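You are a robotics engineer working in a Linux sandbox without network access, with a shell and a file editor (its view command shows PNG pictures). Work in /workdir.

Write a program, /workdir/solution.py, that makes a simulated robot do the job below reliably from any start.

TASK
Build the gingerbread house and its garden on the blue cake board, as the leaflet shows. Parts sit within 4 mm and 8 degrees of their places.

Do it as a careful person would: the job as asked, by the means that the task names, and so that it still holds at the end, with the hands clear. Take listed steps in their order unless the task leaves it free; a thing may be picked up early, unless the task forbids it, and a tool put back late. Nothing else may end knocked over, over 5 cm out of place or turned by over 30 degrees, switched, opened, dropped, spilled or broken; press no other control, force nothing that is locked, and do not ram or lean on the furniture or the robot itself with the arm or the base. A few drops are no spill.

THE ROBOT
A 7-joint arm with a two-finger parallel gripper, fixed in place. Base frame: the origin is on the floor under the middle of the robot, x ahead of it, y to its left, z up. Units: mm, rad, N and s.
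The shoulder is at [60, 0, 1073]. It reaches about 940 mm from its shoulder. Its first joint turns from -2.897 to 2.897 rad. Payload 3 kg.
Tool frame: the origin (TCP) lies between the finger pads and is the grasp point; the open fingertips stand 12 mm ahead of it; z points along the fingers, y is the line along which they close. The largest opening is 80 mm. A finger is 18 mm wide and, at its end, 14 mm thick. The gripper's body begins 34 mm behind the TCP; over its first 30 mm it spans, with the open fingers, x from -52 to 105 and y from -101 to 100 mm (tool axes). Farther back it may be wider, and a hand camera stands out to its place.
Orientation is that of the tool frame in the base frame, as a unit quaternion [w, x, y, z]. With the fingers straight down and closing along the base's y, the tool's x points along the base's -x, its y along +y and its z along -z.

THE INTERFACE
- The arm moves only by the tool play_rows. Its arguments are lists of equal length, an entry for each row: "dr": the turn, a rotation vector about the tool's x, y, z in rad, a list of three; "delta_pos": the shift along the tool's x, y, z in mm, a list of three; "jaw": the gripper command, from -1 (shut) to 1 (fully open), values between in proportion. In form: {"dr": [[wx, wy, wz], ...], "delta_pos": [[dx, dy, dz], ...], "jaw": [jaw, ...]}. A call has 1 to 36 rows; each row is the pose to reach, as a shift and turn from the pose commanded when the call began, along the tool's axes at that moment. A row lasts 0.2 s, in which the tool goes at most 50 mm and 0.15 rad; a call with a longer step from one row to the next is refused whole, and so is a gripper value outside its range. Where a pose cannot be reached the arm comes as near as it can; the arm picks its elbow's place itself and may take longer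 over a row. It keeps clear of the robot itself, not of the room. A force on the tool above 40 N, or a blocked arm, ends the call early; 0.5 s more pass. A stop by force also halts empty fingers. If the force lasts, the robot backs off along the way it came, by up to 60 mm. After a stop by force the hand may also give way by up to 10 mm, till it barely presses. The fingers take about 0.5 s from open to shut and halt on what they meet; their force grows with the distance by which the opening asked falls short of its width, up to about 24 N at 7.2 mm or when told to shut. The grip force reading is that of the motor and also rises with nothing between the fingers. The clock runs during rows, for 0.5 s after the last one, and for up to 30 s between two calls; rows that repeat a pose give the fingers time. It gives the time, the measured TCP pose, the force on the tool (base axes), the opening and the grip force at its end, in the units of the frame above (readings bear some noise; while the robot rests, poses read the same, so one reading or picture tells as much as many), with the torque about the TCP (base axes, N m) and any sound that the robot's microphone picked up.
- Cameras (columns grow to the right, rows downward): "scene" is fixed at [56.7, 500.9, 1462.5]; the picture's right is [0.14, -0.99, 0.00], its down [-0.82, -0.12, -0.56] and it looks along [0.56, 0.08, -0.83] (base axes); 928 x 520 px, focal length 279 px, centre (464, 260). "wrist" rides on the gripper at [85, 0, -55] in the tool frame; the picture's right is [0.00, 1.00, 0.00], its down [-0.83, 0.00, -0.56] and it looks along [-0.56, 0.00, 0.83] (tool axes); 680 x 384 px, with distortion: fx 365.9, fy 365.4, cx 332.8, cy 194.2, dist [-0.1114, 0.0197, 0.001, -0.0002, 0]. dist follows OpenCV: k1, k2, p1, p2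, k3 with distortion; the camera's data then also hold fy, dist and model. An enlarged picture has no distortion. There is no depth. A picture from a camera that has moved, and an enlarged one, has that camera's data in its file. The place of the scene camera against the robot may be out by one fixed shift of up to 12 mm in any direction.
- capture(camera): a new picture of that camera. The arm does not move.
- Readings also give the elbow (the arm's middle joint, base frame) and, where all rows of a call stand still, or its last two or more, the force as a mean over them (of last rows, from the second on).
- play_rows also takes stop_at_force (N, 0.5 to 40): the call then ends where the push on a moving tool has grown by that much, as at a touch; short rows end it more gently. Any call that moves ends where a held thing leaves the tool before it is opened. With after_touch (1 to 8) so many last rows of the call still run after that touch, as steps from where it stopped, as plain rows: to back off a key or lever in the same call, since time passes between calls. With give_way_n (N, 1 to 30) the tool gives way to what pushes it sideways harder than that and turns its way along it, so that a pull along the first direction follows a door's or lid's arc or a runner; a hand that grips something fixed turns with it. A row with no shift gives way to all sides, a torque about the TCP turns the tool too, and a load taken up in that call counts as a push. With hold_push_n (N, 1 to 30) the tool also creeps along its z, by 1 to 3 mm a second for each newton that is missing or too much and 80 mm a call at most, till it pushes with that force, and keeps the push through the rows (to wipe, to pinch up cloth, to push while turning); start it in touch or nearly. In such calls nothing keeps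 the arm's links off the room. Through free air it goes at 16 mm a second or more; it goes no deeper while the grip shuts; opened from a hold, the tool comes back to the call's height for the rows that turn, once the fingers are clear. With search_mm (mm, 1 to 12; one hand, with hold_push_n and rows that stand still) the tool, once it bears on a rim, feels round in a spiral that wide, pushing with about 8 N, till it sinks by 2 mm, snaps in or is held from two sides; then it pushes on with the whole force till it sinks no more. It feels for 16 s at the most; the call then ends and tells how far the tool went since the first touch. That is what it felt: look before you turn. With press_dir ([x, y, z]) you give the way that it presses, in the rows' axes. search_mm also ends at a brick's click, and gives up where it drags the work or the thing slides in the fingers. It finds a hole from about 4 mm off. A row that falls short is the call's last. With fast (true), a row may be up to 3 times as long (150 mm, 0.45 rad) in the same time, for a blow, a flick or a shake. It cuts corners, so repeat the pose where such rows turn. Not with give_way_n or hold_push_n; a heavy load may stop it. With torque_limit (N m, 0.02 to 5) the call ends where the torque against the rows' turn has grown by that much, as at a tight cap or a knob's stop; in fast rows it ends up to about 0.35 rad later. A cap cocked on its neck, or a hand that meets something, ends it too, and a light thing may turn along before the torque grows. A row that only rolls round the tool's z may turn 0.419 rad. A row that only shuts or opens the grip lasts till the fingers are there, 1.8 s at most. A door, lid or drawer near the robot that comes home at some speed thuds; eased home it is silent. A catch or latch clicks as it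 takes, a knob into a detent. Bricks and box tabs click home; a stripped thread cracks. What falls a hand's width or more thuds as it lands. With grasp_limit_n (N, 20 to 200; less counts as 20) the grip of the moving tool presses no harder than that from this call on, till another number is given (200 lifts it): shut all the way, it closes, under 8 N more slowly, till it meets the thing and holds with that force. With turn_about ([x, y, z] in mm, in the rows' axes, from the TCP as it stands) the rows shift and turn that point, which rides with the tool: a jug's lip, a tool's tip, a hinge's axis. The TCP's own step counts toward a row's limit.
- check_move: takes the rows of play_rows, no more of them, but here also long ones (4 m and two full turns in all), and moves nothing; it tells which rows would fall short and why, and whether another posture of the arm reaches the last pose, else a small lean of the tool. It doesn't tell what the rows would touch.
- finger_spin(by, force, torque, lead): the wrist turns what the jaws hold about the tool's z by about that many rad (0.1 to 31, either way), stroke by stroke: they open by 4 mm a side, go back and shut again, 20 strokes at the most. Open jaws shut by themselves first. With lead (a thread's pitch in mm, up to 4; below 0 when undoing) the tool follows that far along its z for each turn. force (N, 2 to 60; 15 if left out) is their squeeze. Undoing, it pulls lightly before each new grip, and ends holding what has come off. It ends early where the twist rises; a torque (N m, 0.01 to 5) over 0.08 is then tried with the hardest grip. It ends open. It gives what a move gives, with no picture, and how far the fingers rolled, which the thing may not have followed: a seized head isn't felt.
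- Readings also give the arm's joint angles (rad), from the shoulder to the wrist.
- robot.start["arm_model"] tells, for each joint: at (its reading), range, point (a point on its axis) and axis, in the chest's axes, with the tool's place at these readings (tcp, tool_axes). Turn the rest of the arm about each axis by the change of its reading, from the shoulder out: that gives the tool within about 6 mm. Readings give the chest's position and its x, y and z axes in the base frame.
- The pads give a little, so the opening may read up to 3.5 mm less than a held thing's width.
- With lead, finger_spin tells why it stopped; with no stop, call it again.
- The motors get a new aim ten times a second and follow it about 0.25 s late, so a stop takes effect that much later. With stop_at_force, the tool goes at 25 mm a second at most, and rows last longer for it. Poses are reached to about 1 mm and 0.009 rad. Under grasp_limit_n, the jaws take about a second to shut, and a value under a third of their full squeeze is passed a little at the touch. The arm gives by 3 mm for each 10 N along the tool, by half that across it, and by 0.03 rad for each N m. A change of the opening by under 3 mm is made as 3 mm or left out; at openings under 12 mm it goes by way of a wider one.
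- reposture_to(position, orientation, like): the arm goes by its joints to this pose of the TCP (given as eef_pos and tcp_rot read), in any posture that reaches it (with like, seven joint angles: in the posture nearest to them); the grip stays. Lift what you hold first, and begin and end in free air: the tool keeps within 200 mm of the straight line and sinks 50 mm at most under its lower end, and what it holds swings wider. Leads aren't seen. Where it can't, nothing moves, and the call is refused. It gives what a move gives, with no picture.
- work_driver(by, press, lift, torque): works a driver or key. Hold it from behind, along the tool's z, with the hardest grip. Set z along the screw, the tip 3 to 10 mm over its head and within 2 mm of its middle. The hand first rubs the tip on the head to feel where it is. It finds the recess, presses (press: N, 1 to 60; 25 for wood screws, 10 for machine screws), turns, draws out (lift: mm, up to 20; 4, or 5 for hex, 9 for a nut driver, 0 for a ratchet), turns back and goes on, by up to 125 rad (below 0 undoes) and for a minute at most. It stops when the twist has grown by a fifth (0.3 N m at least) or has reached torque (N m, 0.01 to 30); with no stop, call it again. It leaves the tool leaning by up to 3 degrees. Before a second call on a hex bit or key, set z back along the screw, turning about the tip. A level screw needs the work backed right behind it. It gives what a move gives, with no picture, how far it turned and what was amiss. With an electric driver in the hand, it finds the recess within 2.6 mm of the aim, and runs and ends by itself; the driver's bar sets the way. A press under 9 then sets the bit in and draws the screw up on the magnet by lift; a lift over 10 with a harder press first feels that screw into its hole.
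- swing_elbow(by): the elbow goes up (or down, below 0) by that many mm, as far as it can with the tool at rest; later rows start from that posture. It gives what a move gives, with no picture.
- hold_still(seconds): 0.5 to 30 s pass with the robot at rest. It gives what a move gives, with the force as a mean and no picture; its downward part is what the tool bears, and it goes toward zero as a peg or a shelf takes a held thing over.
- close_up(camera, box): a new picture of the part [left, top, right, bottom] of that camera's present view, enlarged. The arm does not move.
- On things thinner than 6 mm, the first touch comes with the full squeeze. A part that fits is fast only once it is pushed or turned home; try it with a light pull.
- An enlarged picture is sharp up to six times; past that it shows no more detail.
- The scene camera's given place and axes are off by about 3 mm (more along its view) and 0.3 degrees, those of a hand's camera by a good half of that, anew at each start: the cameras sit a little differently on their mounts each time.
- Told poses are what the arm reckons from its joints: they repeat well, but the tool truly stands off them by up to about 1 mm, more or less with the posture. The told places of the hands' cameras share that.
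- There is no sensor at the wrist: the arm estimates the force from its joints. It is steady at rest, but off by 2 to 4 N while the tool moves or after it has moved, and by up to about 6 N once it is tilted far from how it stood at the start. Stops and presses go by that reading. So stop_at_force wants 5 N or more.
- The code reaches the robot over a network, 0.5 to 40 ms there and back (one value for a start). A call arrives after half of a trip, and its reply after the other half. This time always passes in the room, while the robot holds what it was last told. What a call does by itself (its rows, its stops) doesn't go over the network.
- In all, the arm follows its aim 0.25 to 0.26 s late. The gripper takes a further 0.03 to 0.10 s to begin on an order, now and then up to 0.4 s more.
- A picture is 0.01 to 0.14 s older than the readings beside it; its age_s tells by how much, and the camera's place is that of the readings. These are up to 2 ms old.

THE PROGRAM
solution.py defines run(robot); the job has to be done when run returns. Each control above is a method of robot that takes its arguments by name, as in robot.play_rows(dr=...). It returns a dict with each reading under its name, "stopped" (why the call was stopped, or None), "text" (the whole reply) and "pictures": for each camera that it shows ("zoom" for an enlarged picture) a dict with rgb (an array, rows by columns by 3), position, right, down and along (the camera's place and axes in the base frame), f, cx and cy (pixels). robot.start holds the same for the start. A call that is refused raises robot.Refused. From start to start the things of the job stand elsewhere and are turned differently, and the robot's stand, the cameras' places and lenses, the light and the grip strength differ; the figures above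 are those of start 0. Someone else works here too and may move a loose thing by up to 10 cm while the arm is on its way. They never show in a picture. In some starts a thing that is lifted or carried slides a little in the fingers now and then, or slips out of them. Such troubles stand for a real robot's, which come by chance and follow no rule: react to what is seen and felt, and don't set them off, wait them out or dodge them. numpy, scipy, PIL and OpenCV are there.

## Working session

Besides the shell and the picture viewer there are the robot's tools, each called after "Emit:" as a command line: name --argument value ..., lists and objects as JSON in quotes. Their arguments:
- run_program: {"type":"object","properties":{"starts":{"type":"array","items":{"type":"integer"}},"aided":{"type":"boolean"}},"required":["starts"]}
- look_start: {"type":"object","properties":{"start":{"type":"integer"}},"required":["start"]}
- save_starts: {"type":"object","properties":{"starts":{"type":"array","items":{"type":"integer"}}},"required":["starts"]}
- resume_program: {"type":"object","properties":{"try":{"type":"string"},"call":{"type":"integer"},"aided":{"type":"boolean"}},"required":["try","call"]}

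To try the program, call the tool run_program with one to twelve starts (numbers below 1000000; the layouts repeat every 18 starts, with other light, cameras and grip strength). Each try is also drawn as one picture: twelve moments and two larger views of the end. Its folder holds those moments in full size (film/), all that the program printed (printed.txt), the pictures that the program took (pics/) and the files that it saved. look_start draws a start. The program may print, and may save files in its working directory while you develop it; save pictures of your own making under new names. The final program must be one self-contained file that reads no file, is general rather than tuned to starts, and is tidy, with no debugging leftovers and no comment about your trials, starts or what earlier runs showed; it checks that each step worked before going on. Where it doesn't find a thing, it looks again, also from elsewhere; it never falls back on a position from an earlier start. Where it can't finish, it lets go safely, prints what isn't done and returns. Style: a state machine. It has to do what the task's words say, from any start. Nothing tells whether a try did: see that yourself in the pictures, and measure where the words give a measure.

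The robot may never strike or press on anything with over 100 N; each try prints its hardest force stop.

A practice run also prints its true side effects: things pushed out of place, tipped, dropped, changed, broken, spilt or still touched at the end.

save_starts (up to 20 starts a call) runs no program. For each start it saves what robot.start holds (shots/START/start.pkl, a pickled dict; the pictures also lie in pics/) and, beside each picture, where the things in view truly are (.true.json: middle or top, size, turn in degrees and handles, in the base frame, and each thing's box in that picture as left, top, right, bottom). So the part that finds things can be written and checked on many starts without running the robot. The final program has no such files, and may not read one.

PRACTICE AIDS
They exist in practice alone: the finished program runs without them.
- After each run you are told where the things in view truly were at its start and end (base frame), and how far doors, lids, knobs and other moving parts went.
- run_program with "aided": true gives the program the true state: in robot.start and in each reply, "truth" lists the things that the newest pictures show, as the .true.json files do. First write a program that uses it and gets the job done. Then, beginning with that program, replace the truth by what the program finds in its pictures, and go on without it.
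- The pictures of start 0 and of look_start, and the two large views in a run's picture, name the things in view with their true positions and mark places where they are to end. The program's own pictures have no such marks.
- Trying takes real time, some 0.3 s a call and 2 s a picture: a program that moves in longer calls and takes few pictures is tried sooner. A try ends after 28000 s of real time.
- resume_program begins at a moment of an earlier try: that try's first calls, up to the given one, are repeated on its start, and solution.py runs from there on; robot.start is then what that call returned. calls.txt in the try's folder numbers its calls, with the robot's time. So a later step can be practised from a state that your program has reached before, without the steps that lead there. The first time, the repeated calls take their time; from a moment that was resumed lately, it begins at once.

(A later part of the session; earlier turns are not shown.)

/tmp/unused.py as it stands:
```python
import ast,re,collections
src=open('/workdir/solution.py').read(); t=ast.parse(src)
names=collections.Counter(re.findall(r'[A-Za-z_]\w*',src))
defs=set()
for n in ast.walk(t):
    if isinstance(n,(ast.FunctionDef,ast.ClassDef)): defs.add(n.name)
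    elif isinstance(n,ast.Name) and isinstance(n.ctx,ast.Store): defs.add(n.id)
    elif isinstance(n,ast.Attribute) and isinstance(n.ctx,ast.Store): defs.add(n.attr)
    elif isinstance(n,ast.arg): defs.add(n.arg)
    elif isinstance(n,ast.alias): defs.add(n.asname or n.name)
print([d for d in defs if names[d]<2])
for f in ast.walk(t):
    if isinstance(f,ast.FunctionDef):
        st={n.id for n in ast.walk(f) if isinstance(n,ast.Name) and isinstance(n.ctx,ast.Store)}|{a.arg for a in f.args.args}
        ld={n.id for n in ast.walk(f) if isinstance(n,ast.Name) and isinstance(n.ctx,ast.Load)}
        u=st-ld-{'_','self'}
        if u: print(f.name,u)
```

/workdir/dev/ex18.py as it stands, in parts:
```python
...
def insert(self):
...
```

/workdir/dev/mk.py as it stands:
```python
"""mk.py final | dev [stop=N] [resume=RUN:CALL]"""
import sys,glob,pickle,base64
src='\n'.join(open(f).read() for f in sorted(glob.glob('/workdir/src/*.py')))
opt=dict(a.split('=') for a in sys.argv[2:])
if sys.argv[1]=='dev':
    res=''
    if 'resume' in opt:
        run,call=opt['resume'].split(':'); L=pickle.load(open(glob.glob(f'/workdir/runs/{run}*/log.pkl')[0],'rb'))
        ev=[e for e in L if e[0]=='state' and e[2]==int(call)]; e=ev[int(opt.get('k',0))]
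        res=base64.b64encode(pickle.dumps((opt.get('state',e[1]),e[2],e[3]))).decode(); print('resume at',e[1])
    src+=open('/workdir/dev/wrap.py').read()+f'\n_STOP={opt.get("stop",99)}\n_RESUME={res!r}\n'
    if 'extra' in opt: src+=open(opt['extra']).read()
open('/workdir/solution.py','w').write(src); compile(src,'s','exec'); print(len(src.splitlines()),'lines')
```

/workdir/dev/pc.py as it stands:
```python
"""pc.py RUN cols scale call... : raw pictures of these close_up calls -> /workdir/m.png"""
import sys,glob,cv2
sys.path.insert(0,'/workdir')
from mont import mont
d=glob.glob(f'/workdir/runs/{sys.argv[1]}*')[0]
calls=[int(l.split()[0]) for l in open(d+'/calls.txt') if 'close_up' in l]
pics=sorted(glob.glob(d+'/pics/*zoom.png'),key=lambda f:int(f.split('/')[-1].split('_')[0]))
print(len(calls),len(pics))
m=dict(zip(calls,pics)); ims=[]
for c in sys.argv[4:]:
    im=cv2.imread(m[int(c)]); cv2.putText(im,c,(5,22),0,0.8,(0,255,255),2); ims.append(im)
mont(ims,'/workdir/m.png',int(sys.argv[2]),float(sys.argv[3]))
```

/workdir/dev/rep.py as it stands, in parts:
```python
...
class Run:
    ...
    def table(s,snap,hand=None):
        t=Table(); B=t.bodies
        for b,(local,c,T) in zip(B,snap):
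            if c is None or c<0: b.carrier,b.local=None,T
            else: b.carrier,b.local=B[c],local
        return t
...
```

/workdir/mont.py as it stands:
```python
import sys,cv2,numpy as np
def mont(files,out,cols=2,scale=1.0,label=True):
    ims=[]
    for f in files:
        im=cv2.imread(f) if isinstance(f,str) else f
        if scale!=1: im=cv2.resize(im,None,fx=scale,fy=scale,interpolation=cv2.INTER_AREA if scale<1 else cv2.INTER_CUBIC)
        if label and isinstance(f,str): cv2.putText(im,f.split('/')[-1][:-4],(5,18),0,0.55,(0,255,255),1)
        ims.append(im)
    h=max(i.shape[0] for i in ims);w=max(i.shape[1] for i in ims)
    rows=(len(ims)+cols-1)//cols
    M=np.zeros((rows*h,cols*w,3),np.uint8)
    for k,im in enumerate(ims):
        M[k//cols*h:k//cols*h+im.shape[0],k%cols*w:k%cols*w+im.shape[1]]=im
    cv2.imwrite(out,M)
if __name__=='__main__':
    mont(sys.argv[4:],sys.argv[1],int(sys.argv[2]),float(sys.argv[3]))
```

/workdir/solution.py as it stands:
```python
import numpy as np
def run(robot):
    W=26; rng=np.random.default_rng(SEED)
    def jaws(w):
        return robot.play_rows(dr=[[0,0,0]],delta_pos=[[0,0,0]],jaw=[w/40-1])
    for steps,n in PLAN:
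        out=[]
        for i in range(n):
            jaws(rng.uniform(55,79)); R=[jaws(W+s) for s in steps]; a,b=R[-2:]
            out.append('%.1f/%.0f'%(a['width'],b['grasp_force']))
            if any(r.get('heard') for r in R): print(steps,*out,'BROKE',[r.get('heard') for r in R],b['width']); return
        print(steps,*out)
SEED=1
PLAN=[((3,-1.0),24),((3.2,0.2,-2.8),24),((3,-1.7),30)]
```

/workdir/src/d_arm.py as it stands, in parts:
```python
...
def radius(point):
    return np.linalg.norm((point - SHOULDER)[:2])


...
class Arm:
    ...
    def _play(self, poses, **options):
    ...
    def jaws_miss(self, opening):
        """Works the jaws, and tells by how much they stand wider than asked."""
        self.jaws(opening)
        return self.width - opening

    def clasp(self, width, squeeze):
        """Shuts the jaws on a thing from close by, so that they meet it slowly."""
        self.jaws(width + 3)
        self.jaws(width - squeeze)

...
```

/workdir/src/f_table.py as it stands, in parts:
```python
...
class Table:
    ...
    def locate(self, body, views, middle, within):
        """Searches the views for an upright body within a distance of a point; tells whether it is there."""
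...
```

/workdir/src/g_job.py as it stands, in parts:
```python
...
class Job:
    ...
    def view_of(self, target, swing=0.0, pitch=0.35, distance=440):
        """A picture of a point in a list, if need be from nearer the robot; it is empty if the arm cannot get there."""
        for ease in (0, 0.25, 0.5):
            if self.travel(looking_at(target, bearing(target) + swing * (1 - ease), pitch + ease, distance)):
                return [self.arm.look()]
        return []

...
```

```bash
cd /workdir; cat > /tmp/fix1.py <<'E'
import sys; sys.path.insert(0,'/workdir/dev'); from sub import sub
sub('g_job','''radius(middle) + 220) + Z * 130
        for swing in (0, 0.4, -0.4):
            if table.locate(table.leaflet, self.views + self.view_of(behind, swing, 1.0, 480), middle, 450):
''','''radius(middle) + 220)
        for swing in (0, 0.4, -0.4, 0.2, -0.2):
            if table.locate(table.leaflet, self.views + self.view_of(behind + Z * 130, swing, 1.0, 480), behind, 330):
''')
sub('d_arm','''        self.opening, self.pinching = 80.0, False
''','''        self.opening = self.aim = 80.0      # what the jaws are asked for, and where empty ones then stand
        self.pinching = False
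''')
sub('d_arm','''        if self.pinching:
            return self.width > self.opening - 0.1
        return self.grip_force > 0.7 and self.width > self.opening + 0.3
''','''        return self.width > self.aim + 0.35 and (self.pinching or self.grip_force > 0.7)
''')
sub('d_arm','''not self.holding and self.width > self.opening + 0.3:''','''not self.holding and self.width > self.aim + 0.35:''')
sub('d_arm','''        self.opening, self.pinching = float(np.clip(opening, 0, 80)), False
''','''        self.opening = self.aim = float(np.clip(opening, 0, 80))
        self.pinching = False
''')
sub('d_arm','''    def feel(self, width):
        """How wide a thing is that the pads may meet a little sooner than at this width."""
        self.jaws(width + 4.3)
        felt = width + 0.3 + self.jaws_miss(width + 0.3)
        self.jaws(width + 9)
        return max(felt, width)
''','''    def nip(self, width, squeeze):
        """Shuts the jaws on a fragile thing in stages, the last by their least step, which does not overshoot."""
        self.jaws(width - squeeze + 7)
        self.jaws(width - squeeze + LEAST_STEP)
        start = (self.width + self.opening) / 2
        self.jaws(start - 0.8 * LEAST_STEP)
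        self.aim = start - LEAST_STEP

    def feel(self, width):
        """How wide a thing is that the pads may meet a little sooner than at this width."""
        self.nip(width, 0.2)
        return max(self.width, width - 0.2)
''')
sub('d_arm','''        if abs(self.jaws_miss(width - PINCH + 3)) < 0.38:
            self.jaws(width - 0.2)
            self.pinching = True
''','''        if abs(self.jaws_miss(width - PINCH + LEAST_STEP)) < 0.38:
            self.jaws(width - 0.2)
            self.aim, self.pinching = width - PINCH, True
''')
sub('d_arm','''PINCH = 0.65 ''','''LEAST_STEP = 3.0                # of the jaws; they make it in place of a somewhat shorter one
PINCH = 0.65 ''')
sub('g_job','''            else:
                arm.clasp(arm.feel(plan.grip.width) if part.kind.capped else plan.grip.width, part.kind.squeeze)
''','''            elif part.kind.fragile:
                arm.nip(arm.feel(plan.grip.width) if part.kind.capped else plan.grip.width, part.kind.squeeze)
            else:
                arm.clasp(plan.grip.width, part.kind.squeeze)
''')
sub('e_plan','''    capped: bool = False ''','''    fragile: bool = False       # it breaks if the jaws overshoot
    capped: bool = False ''')
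sub('e_plan','''lines, 1.7, falls=(ON_FACE, ON_SIDE), stout=True, capped=True)''','''lines, 2.0, falls=(ON_FACE, ON_SIDE), stout=True, fragile=True, capped=True)''')
sub('e_plan','''lines, 2.5, rock=0.03)''','''lines, 2.5, rock=0.03, fragile=True)''')
E
python3 /tmp/fix1.py; awk 'length>120' src/*.py; grep -n "opening\|pinching" dev/wrap*.py dev/mk.py 2>/dev/null | head; ls dev | tr '\n' ' '
python3 - <<'E'
src=''.join(open(f).read()+'\n' for f in sorted(__import__('glob').glob('/workdir/src/*.py')))
src+='''
def run(robot):
    arm=Arm(robot); rng=np.random.default_rng(3); chim=arm.width<44; out=[]
    for i in range(30):
        arm.jaws(rng.uniform(60,79)); arm.jaws((26 if chim else 33.5)+rng.choice([14,9,6]))
        if chim: f=arm.feel(26); g=arm.grip_force; arm.nip(f,2.0); out.append('%.1f/%.0f>%.1f/%.0f a%.1f %d'%(f,g,arm.width,arm.grip_force,arm.aim,arm.holding))
        else: arm.nip(33.5,2.5); out.append('%.1f/%.0f a%.1f %d'%(arm.width,arm.grip_force,arm.aim,arm.holding))
        arm._play([arm.commanded]*2); out[-1]+='/%.0f |'%arm.grip_force
        if not arm.holding: break
    print(*out)
'''
open('/workdir/solution.py','w').write(src)
E
```

```text
dev/wrap.py:67:    d = dict(snap=_snap(job), seats=[(P.index(s.part) if s.part else None, s.tries) for s in S], corr=job.arm.correction, cloth=job.table.cloth.astype(np.int16) if len(_LOG) and _CUR['state'] in ('choose', 'seek') else None, gains=job.arm.gains, opening=job.arm.opening, plan=None)
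dev/wrap.py:74:    job.arm.correction, job.arm.gains, job.arm.opening = d['corr'], d['gains'], d['opening']
dev/wrap.py:86:            if n == 'approach': extra = '%s grip %s%s open %.0f/%.0f try %d' % (p.part.name, _r(p.grip.pose @ inverse(pointing(0))), ' LEAN%.0f' % np.degrees(twist(p.grip.tipped)[3]) if p.grip.span > p.grip.width else '', p.pick_opening, p.place_opening, p.seat.tries)
audit.py bundle.py c3.py cases.py cases2.py dr.py dry.py dry2.py ds.py err.py err2.py ev.sh ex1.py ex10.py ex11.py ex12.py ex13.py ex14.py ex15.py ex16.py ex17.py ex18.py ex19.py ex2.py ex20.py ex3.py ex4.py ex5.py ex6.py ex7.py ex8.py ex9.py exlib.py fen.py fin.py g1.py g3.py g4.py g5.py gf.py grips.py gum.py gum2.py gum3.py gum4.py gv.py hand.py held.py hs.py hs2.py hs3.py hs4.py hyp.py idt.py jw.py lf1.py lf2.py lf3.py lf4.py lf5.py lib.py mk.py models.py multi.py pc.py prof.py q.py rank.py rect.py relerr.py rep.py shapefit.py show.py showtag.py sq.py stk.py stk2.py sub.py sum.sh t1.py t10.py t11.py t2.py t20.py t3.py t4.py t5.py t6.py t7.py t8.py t9.py tonesdef.py top.py top2.py tr.sh tri.py wrap.py y1.py y2.py y3.py z1.py z2.py z3.py z4.py z5.py z6.py z7.py 
```

Emit:
resume_program --try "051_start303" --call 513 --aided true

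```text
start 303: the program ran to its end; ended at 1309 s after 270 calls; force stops 1, the hardest at 40 N; side effects: house gable0 broken; house chimney is still touched; picture: runs/059_start303/film.png
truly, at the start (base frame, mm): cake board middle [440.0, 515.0, 754.0], turned -43.0 degrees; gingerbread gable middle [295.0, 756.0, 802.0], turned -47.0 degrees; gingerbread wall middle [205.0, 775.0, 779.0], turned -47.0 degrees; gingerbread roof middle [691.0, 378.0, 757.0], turned -43.0 degrees; dark tree biscuit middle [111.0, 719.0, 785.0], turned -47.0 degrees; pale tree biscuit middle [150.0, 756.0, 789.0], turned -47.0 degrees; fence wafer middle [73.0, 683.0, 767.0], turned -47.0 degrees; candy stick middle [227.0, 597.0, 778.0], turned -47.0 degrees; gingerbread gable middle [306.0, 821.0, 802.0], turned -47.0 degrees; gingerbread wall middle [282.0, 693.0, 779.0], turned -47.0 degrees; gingerbread roof middle [771.0, 303.0, 757.0], turned -43.0 degrees; dark tree biscuit middle [173.0, 654.0, 785.0], turned -47.0 degrees; pale tree biscuit middle [211.0, 690.0, 789.0], turned -47.0 degrees; fence wafer middle [135.0, 617.0, 767.0], turned -47.0 degrees; candy stick middle [265.0, 634.0, 778.0], turned -47.0 degrees; chocolate door middle [188.0, 561.0, 773.0], turned -47.0 degrees
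truly, at the end (base frame, mm): cake board middle [442.0, 517.0, 754.0], turned -44.0 degrees; gingerbread gable middle [441.0, 515.0, 806.0], turned -44.0 degrees; gingerbread roof middle [500.0, 517.0, 843.0], turned -44.0 degrees; dark tree biscuit middle [111.0, 719.0, 785.0], turned -47.0 degrees; pale tree biscuit middle [150.0, 756.0, 789.0], turned -47.0 degrees; fence wafer middle [72.0, 683.0, 767.0], turned -47.0 degrees; candy stick middle [226.0, 597.0, 778.0], turned -47.0 degrees; gingerbread gable middle [499.0, 576.0, 806.0], turned -44.0 degrees; gingerbread roof middle [440.0, 575.0, 843.0], turned 136.0 degrees; dark tree biscuit middle [173.0, 654.0, 785.0], turned -47.0 degrees; pale tree biscuit middle [211.0, 690.0, 789.0], turned -47.0 degrees; fence wafer middle [134.0, 617.0, 767.0], turned -47.0 degrees; candy stick middle [265.0, 634.0, 778.0], turned -47.0 degrees; chocolate door middle [427.0, 502.0, 777.0], turned 136.0 degrees; biscuit chimney middle [593.0, 271.0, 767.0], turned 49.0 degrees; gumdrop middle [507.0, 307.0, 751.0], turned 19.0 degrees
25.8/3>25.8/8 a23.9 1/8 | 26.2/1>25.8/8 a24.2 1/7 | 26.2/0>25.8/7 a24.2 1/7 | 25.8/1>25.8/8 a23.9 1/8 | 25.8/1>25.8/8 a23.9 1/8 | 26.2/0>25.8/8 a24.2 1/7 | 25.8/0>25.8/8 a23.9 1/7 | 26.2/0>25.8/7 a24.2 1/8 | 25.8/1>25.8/7 a23.9 1/8 | 25.8/1>25.8/7 a23.9 1/8 | 26.2/0>25.8/8 a24.2 1/7 | 25.8/1>25.8/7 a23.9 1/8 | 25.8/2>25.8/7 a23.9 1/8 | 25.8/0>25.8/8 a23.9 1/8 | 26.2/0>25.8/8 a24.2 1/8 | 25.8/0>25.8/8 a23.9 1/8 | 25.8/0>25.8/8 a23.9 1/8 | 25.8/1>25.8/8 a23.9 1/8 | 25.8/1>25.8/8 a23.9 1/8 | 26.2/0>25.8/8 a24.2 1/7 | 25.8/1>25.8/8 a23.9 1/7 | 25.8/2>25.8/7 a23.9 1/7 | 25.8/1>25.8/8 a23.9 1/8 | 25.8/2>25.8/8 a23.9 1/8 | 25.8/0>25.8/7 a23.9 1/8 | 26.2/0>25.8/8 a24.2 1/7 | 25.8/0>25.8/7 a23.9 1/8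 | 26.2/0>25.8/7 a24.2 1/8 | 25.8/0>25.8/7 a23.9 1/8 | 25.8/2>25.8/8 a23.9 1/8 |
```

Emit:
resume_program --try "051_start310" --call 372 --aided true

```text
start 310: the program ran to its end; ended at 817 s after 180 calls; force stops 0; side effects: house tree low0 is still touched; picture: runs/060_start310/film.png
truly, at the start (base frame, mm): cake board middle [397.0, 374.0, 754.0], turned -44.0 degrees; gingerbread gable middle [260.0, 662.0, 802.0], turned -49.0 degrees; gingerbread wall middle [170.0, 685.0, 779.0], turned -49.0 degrees; gingerbread roof middle [647.0, 283.0, 757.0], turned -43.0 degrees; dark tree biscuit middle [74.0, 634.0, 785.0], turned -49.0 degrees; pale tree biscuit middle [114.0, 668.0, 789.0], turned -49.0 degrees; fence wafer middle [34.0, 599.0, 767.0], turned -49.0 degrees; candy stick middle [185.0, 507.0, 778.0], turned -49.0 degrees; gingerbread gable middle [274.0, 727.0, 802.0], turned -49.0 degrees; gingerbread wall middle [244.0, 600.0, 779.0], turned -49.0 degrees; gingerbread roof middle [727.0, 208.0, 757.0], turned -43.0 degrees; dark tree biscuit middle [133.0, 566.0, 785.0], turned -49.0 degrees; pale tree biscuit middle [173.0, 600.0, 789.0], turned -49.0 degrees; fence wafer middle [93.0, 531.0, 767.0], turned -49.0 degrees; candy stick middle [225.0, 541.0, 778.0], turned -49.0 degrees; chocolate door middle [144.0, 472.0, 773.0], turned -49.0 degrees
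truly, at the end (base frame, mm): cake board middle [397.0, 374.0, 754.0], turned -44.0 degrees; gingerbread gable middle [453.0, 433.0, 806.0], turned -44.0 degrees; gingerbread wall middle [388.0, 438.0, 783.0], turned -134.0 degrees; gingerbread roof middle [394.0, 432.0, 843.0], turned 136.0 degrees; dark tree biscuit middle [75.0, 633.0, 785.0], turned -49.0 degrees; pale tree biscuit middle [115.0, 668.0, 789.0], turned -49.0 degrees; fence wafer middle [35.0, 599.0, 767.0], turned -49.0 degrees; candy stick middle [185.0, 507.0, 778.0], turned -49.0 degrees; gingerbread gable middle [395.0, 373.0, 806.0], turned -44.0 degrees; gingerbread wall middle [462.0, 367.0, 783.0], turned -134.0 degrees; gingerbread roof middle [455.0, 374.0, 843.0], turned -44.0 degrees; dark tree biscuit middle [456.0, 282.0, 789.0], turned -134.0 degrees; pale tree biscuit middle [174.0, 600.0, 789.0], turned -49.0 degrees; fence wafer middle [94.0, 531.0, 767.0], turned -49.0 degrees; candy stick middle [225.0, 541.0, 778.0], turned -49.0 degrees; biscuit chimney middle [425.0, 403.0, 877.0], turned 136.0 degrees
33.3/10 a31.0 1/10 | 33.3/10 a30.9 1/10 | 33.3/8 a31.1 1/8 | 33.3/8 a31.1 1/8 | 33.3/8 a31.1 1/8 | 33.3/8 a31.1 1/8 | 33.3/8 a31.1 1/8 | 33.3/8 a31.1 1/8 | 33.3/8 a31.1 1/8 | 33.3/8 a31.1 1/8 | 33.3/9 a31.0 1/10 | 33.3/8 a31.1 1/9 | 33.3/8 a31.1 1/8 | 33.3/8 a31.1 1/8 | 33.3/9 a31.0 1/9 | 33.3/8 a31.1 1/8 | 33.3/10 a31.0 1/10 | 33.3/8 a31.1 1/9 | 33.3/10 a31.0 1/10 | 33.3/8 a31.1 1/8 | 33.3/8 a31.1 1/8 | 33.3/8 a31.1 1/8 | 33.3/8 a31.1 1/8 | 33.3/8 a31.1 1/8 | 33.3/8 a31.1 1/8 | 33.3/8 a31.1 1/8 | 33.3/8 a31.1 1/9 | 33.3/8 a31.1 1/8 | 33.3/8 a31.1 1/8 | 33.3/8 a31.1 1/8 |
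```

```bash
cd /workdir; sed -i 's/job.arm.correction, job.arm.gains, job.arm.opening = d\[.corr.\], d\[.gains.\], d\[.opening.\]/job.arm.correction, job.arm.gains, job.arm.opening = d["corr"], d["gains"], d["opening"]; job.arm.aim = d["opening"]/' dev/wrap.py; sed -n 74p dev/wrap.py; ls runs/051_start303; sed -n 28,130p runs/051_start303/calls.txt | cut -c1-110; grep -n -i "stop" runs/051_start30[13]/calls.txt | head -20
```

```text
    job.arm.correction, job.arm.gains, job.arm.opening = d["corr"], d["gains"], d["opening"]; job.arm.aim = d["opening"]
calls.txt
film
film.png
pics
printed.txt
solution.py
28 71.6 s check_move
29 73.1 s play_rows
30 73.1 s check_move
31 77.9 s play_rows
32 77.9 s close_up
33 77.9 s close_up
34 79.3 s play_rows
35 79.4 s close_up
36 80.3 s play_rows
37 81.2 s play_rows
38 85.2 s play_rows
39 86.5 s play_rows
40 87.8 s play_rows
41 89.6 s play_rows
42 91.2 s play_rows
43 91.3 s check_move
44 94.8 s play_rows
45 94.9 s close_up
46 97.8 s play_rows
47 97.8 s close_up
48 99.7 s play_rows
49 100.6 s play_rows
50 101.5 s play_rows
51 103.1 s play_rows
52 103.1 s close_up
53 105.6 s play_rows
54 106.5 s play_rows
55 108.2 s play_rows
56 109.2 s play_rows
57 110.9 s play_rows
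58 110.9 s close_up
59 113.5 s play_rows
60 113.5 s close_up
61 115.6 s play_rows
62 116.5 s play_rows
63 117.5 s play_rows
64 120.8 s play_rows
65 120.8 s close_up
66 123.0 s play_rows
67 126.3 s play_rows
68 126.4 s check_move
69 132.3 s play_rows
70 132.3 s close_up
71 132.4 s close_up
72 132.5 s check_move
73 136.6 s play_rows
74 140.5 s play_rows
75 141.8 s swing_elbow
76 141.8 s close_up
77 141.8 s close_up
78 145.2 s check_move
79 149.1 s play_rows
80 153.0 s play_rows
81 153.1 s close_up
82 153.1 s check_move
83 157.2 s play_rows
84 157.3 s close_up
85 157.3 s check_move
86 161.0 s play_rows
87 164.6 s play_rows
88 164.6 s close_up
89 177.7 s check_move
90 183.6 s play_rows
91 183.6 s close_up
92 183.7 s check_move
93 187.6 s play_rows
94 187.6 s close_up
95 187.7 s check_move
96 191.4 s play_rows
97 191.4 s close_up
98 198.0 s check_move
99 202.5 s play_rows
100 202.6 s close_up
101 202.6 s close_up
102 202.6 s check_move
103 208.4 s play_rows
104 208.4 s close_up
105 208.4 s close_up
106 219.1 s check_move
107 220.4 s play_rows
108 220.4 s check_move
109 224.4 s play_rows
110 224.4 s close_up
111 224.4 s close_up
112 225.9 s play_rows
113 225.9 s close_up
114 226.9 s play_rows
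115 227.8 s play_rows
116 231.8 s play_rows
117 232.7 s play_rows
118 233.6 s play_rows
119 235.4 s play_rows
120 237.2 s play_rows
121 238.9 s play_rows
122 240.4 s play_rows
123 240.6 s check_move
124 244.3 s play_rows
125 244.3 s close_up
126 246.7 s play_rows
127 246.7 s close_up
128 248.3 s play_rows
129 249.3 s play_rows
130 252.2 s play_rows
```

```bash
cd /workdir; cat > solution.py <<'E'
def run(robot):
    s=robot.start; print({k:s[k] for k in ('eef_pos','tcp_rot','force','width','grasp_force','stopped') if k in s})
    r=robot.capture(camera='scene')
    for x in r['truth']:
        if 'gable' in x['name']: print({k:v for k,v in x.items() if k not in('box','size')})
E
python3 dev/pc.py 051_start303 4 0.55 32 35 45 47 52 58 65 70
```

```text
206 206
```

View /workdir/m.png

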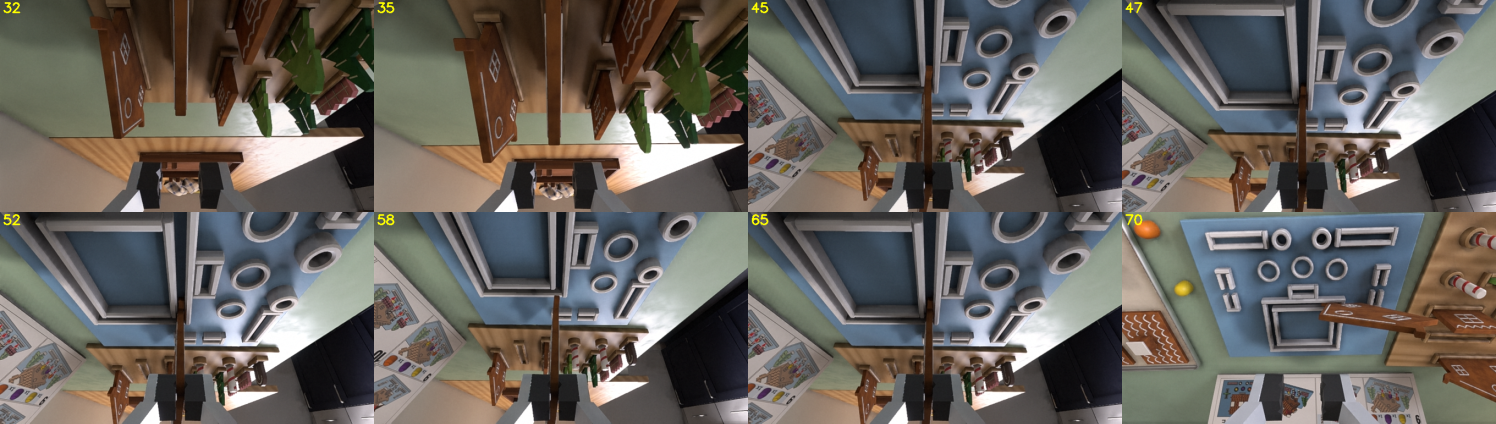

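Emit:
resume_program --try "051_start303" --call 42 --aided true

```text
start 303: the program ran to its end; ended at 91 s after 1 calls; force stops 0; side effects: house gable0 is still touched; picture: runs/061_start303/film.png
truly, at the start (base frame, mm): cake board middle [440.0, 515.0, 754.0], turned -43.0 degrees; gingerbread gable middle [295.0, 756.0, 802.0], turned -47.0 degrees; gingerbread wall middle [205.0, 775.0, 779.0], turned -47.0 degrees; gingerbread roof middle [691.0, 378.0, 757.0], turned -43.0 degrees; dark tree biscuit middle [111.0, 719.0, 785.0], turned -47.0 degrees; pale tree biscuit middle [150.0, 756.0, 789.0], turned -47.0 degrees; fence wafer middle [73.0, 683.0, 767.0], turned -47.0 degrees; candy stick middle [227.0, 597.0, 778.0], turned -47.0 degrees; gingerbread gable middle [306.0, 821.0, 802.0], turned -47.0 degrees; gingerbread wall middle [282.0, 693.0, 779.0], turned -47.0 degrees; gingerbread roof middle [771.0, 303.0, 757.0], turned -43.0 degrees; dark tree biscuit middle [173.0, 654.0, 785.0], turned -47.0 degrees; pale tree biscuit middle [211.0, 690.0, 789.0], turned -47.0 degrees; fence wafer middle [135.0, 617.0, 767.0], turned -47.0 degrees; candy stick middle [265.0, 634.0, 778.0], turned -47.0 degrees; chocolate door middle [188.0, 561.0, 773.0], turned -47.0 degrees
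truly, at the end (base frame, mm): cake board middle [440.0, 515.0, 754.0], turned -43.0 degrees; gingerbread gable middle [295.0, 756.0, 843.0], turned -47.0 degrees; gingerbread wall middle [205.0, 775.0, 779.0], turned -47.0 degrees; gingerbread roof middle [691.0, 378.0, 757.0], turned -43.0 degrees; dark tree biscuit middle [111.0, 719.0, 785.0], turned -47.0 degrees; pale tree biscuit middle [150.0, 756.0, 789.0], turned -47.0 degrees; fence wafer middle [73.0, 683.0, 767.0], turned -47.0 degrees; candy stick middle [227.0, 597.0, 778.0], turned -47.0 degrees; gingerbread gable middle [306.0, 821.0, 802.0], turned -47.0 degrees; gingerbread wall middle [282.0, 693.0, 779.0], turned -47.0 degrees; gingerbread roof middle [771.0, 303.0, 757.0], turned -43.0 degrees; dark tree biscuit middle [173.0, 654.0, 785.0], turned -47.0 degrees; pale tree biscuit middle [211.0, 690.0, 789.0], turned -47.0 degrees; fence wafer middle [135.0, 617.0, 767.0], turned -47.0 degrees; candy stick middle [265.0, 634.0, 778.0], turned -47.0 degrees; chocolate door middle [188.0, 561.0, 773.0], turned -47.0 degrees
{'eef_pos': [297.3, 753.8, 870.6], 'tcp_rot': [-0.08, 0.899, -0.387, -0.19], 'force': [-0.6, -0.8, 0.5], 'width': 5.1, 'grasp_force': 14.5, 'stopped': None}
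{'name': 'gingerbread gable', 'centre': [295.0, 756.0, 843.0], 'yaw': -47.0, 'tilt': 0, 'foot_top_z': [790.0, 895.0]}
{'name': 'gingerbread gable', 'centre': [306.0, 821.0, 802.0], 'yaw': -47.0, 'tilt': 0, 'foot_top_z': [750.0, 855.0]}
```

Emit:
resume_program --try "051_start303" --call 44 --aided true

```text
start 303: the program ran to its end; ended at 95 s after 1 calls; force stops 0; side effects: house gable0 is still touched; picture: runs/062_start303/film.png
truly, at the start (base frame, mm): cake board middle [440.0, 515.0, 754.0], turned -43.0 degrees; gingerbread gable middle [295.0, 756.0, 802.0], turned -47.0 degrees; gingerbread wall middle [205.0, 775.0, 779.0], turned -47.0 degrees; gingerbread roof middle [691.0, 378.0, 757.0], turned -43.0 degrees; dark tree biscuit middle [111.0, 719.0, 785.0], turned -47.0 degrees; pale tree biscuit middle [150.0, 756.0, 789.0], turned -47.0 degrees; fence wafer middle [73.0, 683.0, 767.0], turned -47.0 degrees; candy stick middle [227.0, 597.0, 778.0], turned -47.0 degrees; gingerbread gable middle [306.0, 821.0, 802.0], turned -47.0 degrees; gingerbread wall middle [282.0, 693.0, 779.0], turned -47.0 degrees; gingerbread roof middle [771.0, 303.0, 757.0], turned -43.0 degrees; dark tree biscuit middle [173.0, 654.0, 785.0], turned -47.0 degrees; pale tree biscuit middle [211.0, 690.0, 789.0], turned -47.0 degrees; fence wafer middle [135.0, 617.0, 767.0], turned -47.0 degrees; candy stick middle [265.0, 634.0, 778.0], turned -47.0 degrees; chocolate door middle [188.0, 561.0, 773.0], turned -47.0 degrees
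truly, at the end (base frame, mm): cake board middle [440.0, 515.0, 754.0], turned -43.0 degrees; gingerbread gable middle [403.0, 554.0, 837.0], turned -49.0 degrees; gingerbread wall middle [205.0, 775.0, 779.0], turned -47.0 degrees; dark tree biscuit middle [111.0, 719.0, 785.0], turned -47.0 degrees; pale tree biscuit middle [150.0, 756.0, 789.0], turned -47.0 degrees; fence wafer middle [73.0, 683.0, 767.0], turned -47.0 degrees; candy stick middle [227.0, 597.0, 778.0], turned -47.0 degrees; gingerbread gable middle [306.0, 821.0, 802.0], turned -47.0 degrees; gingerbread wall middle [282.0, 693.0, 779.0], turned -47.0 degrees; dark tree biscuit middle [173.0, 654.0, 785.0], turned -47.0 degrees; pale tree biscuit middle [211.0, 690.0, 789.0], turned -47.0 degrees; fence wafer middle [135.0, 617.0, 767.0], turned -47.0 degrees; candy stick middle [265.0, 634.0, 778.0], turned -47.0 degrees; chocolate door middle [188.0, 561.0, 773.0], turned -47.0 degrees; biscuit chimney middle [593.0, 271.0, 767.0], turned 49.0 degrees; gumdrop middle [507.0, 307.0, 751.0], turned 19.0 degrees
{'eef_pos': [439.9, 513.3, 870.7], 'tcp_rot': [-0.078, 0.908, -0.363, -0.192], 'force': [-0.8, -0.8, 1.3], 'width': 4.4, 'grasp_force': 10.6, 'stopped': None}
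{'name': 'gingerbread gable', 'centre': [403.0, 554.0, 837.0], 'yaw': -49.0, 'tilt': 56, 'foot_top_z': [744.0, 930.0]}
{'name': 'gingerbread gable', 'centre': [306.0, 821.0, 802.0], 'yaw': -47.0, 'tilt': 0, 'foot_top_z': [750.0, 855.0]}
```

```bash
cd /workdir; cp -r src src_bak15; python3 dev/mk.py final; python3 /tmp/unused.py; cp solution.py /tmp/final_063.py; wc -l solution.py; python3 -c "import ast;ast.parse(open('solution.py').read())"; df -h /workdir | tail -1
```

```text
2228 lines
['__len__']
2228 solution.py
/dev/vda        252G   13G   69G  16% /
```

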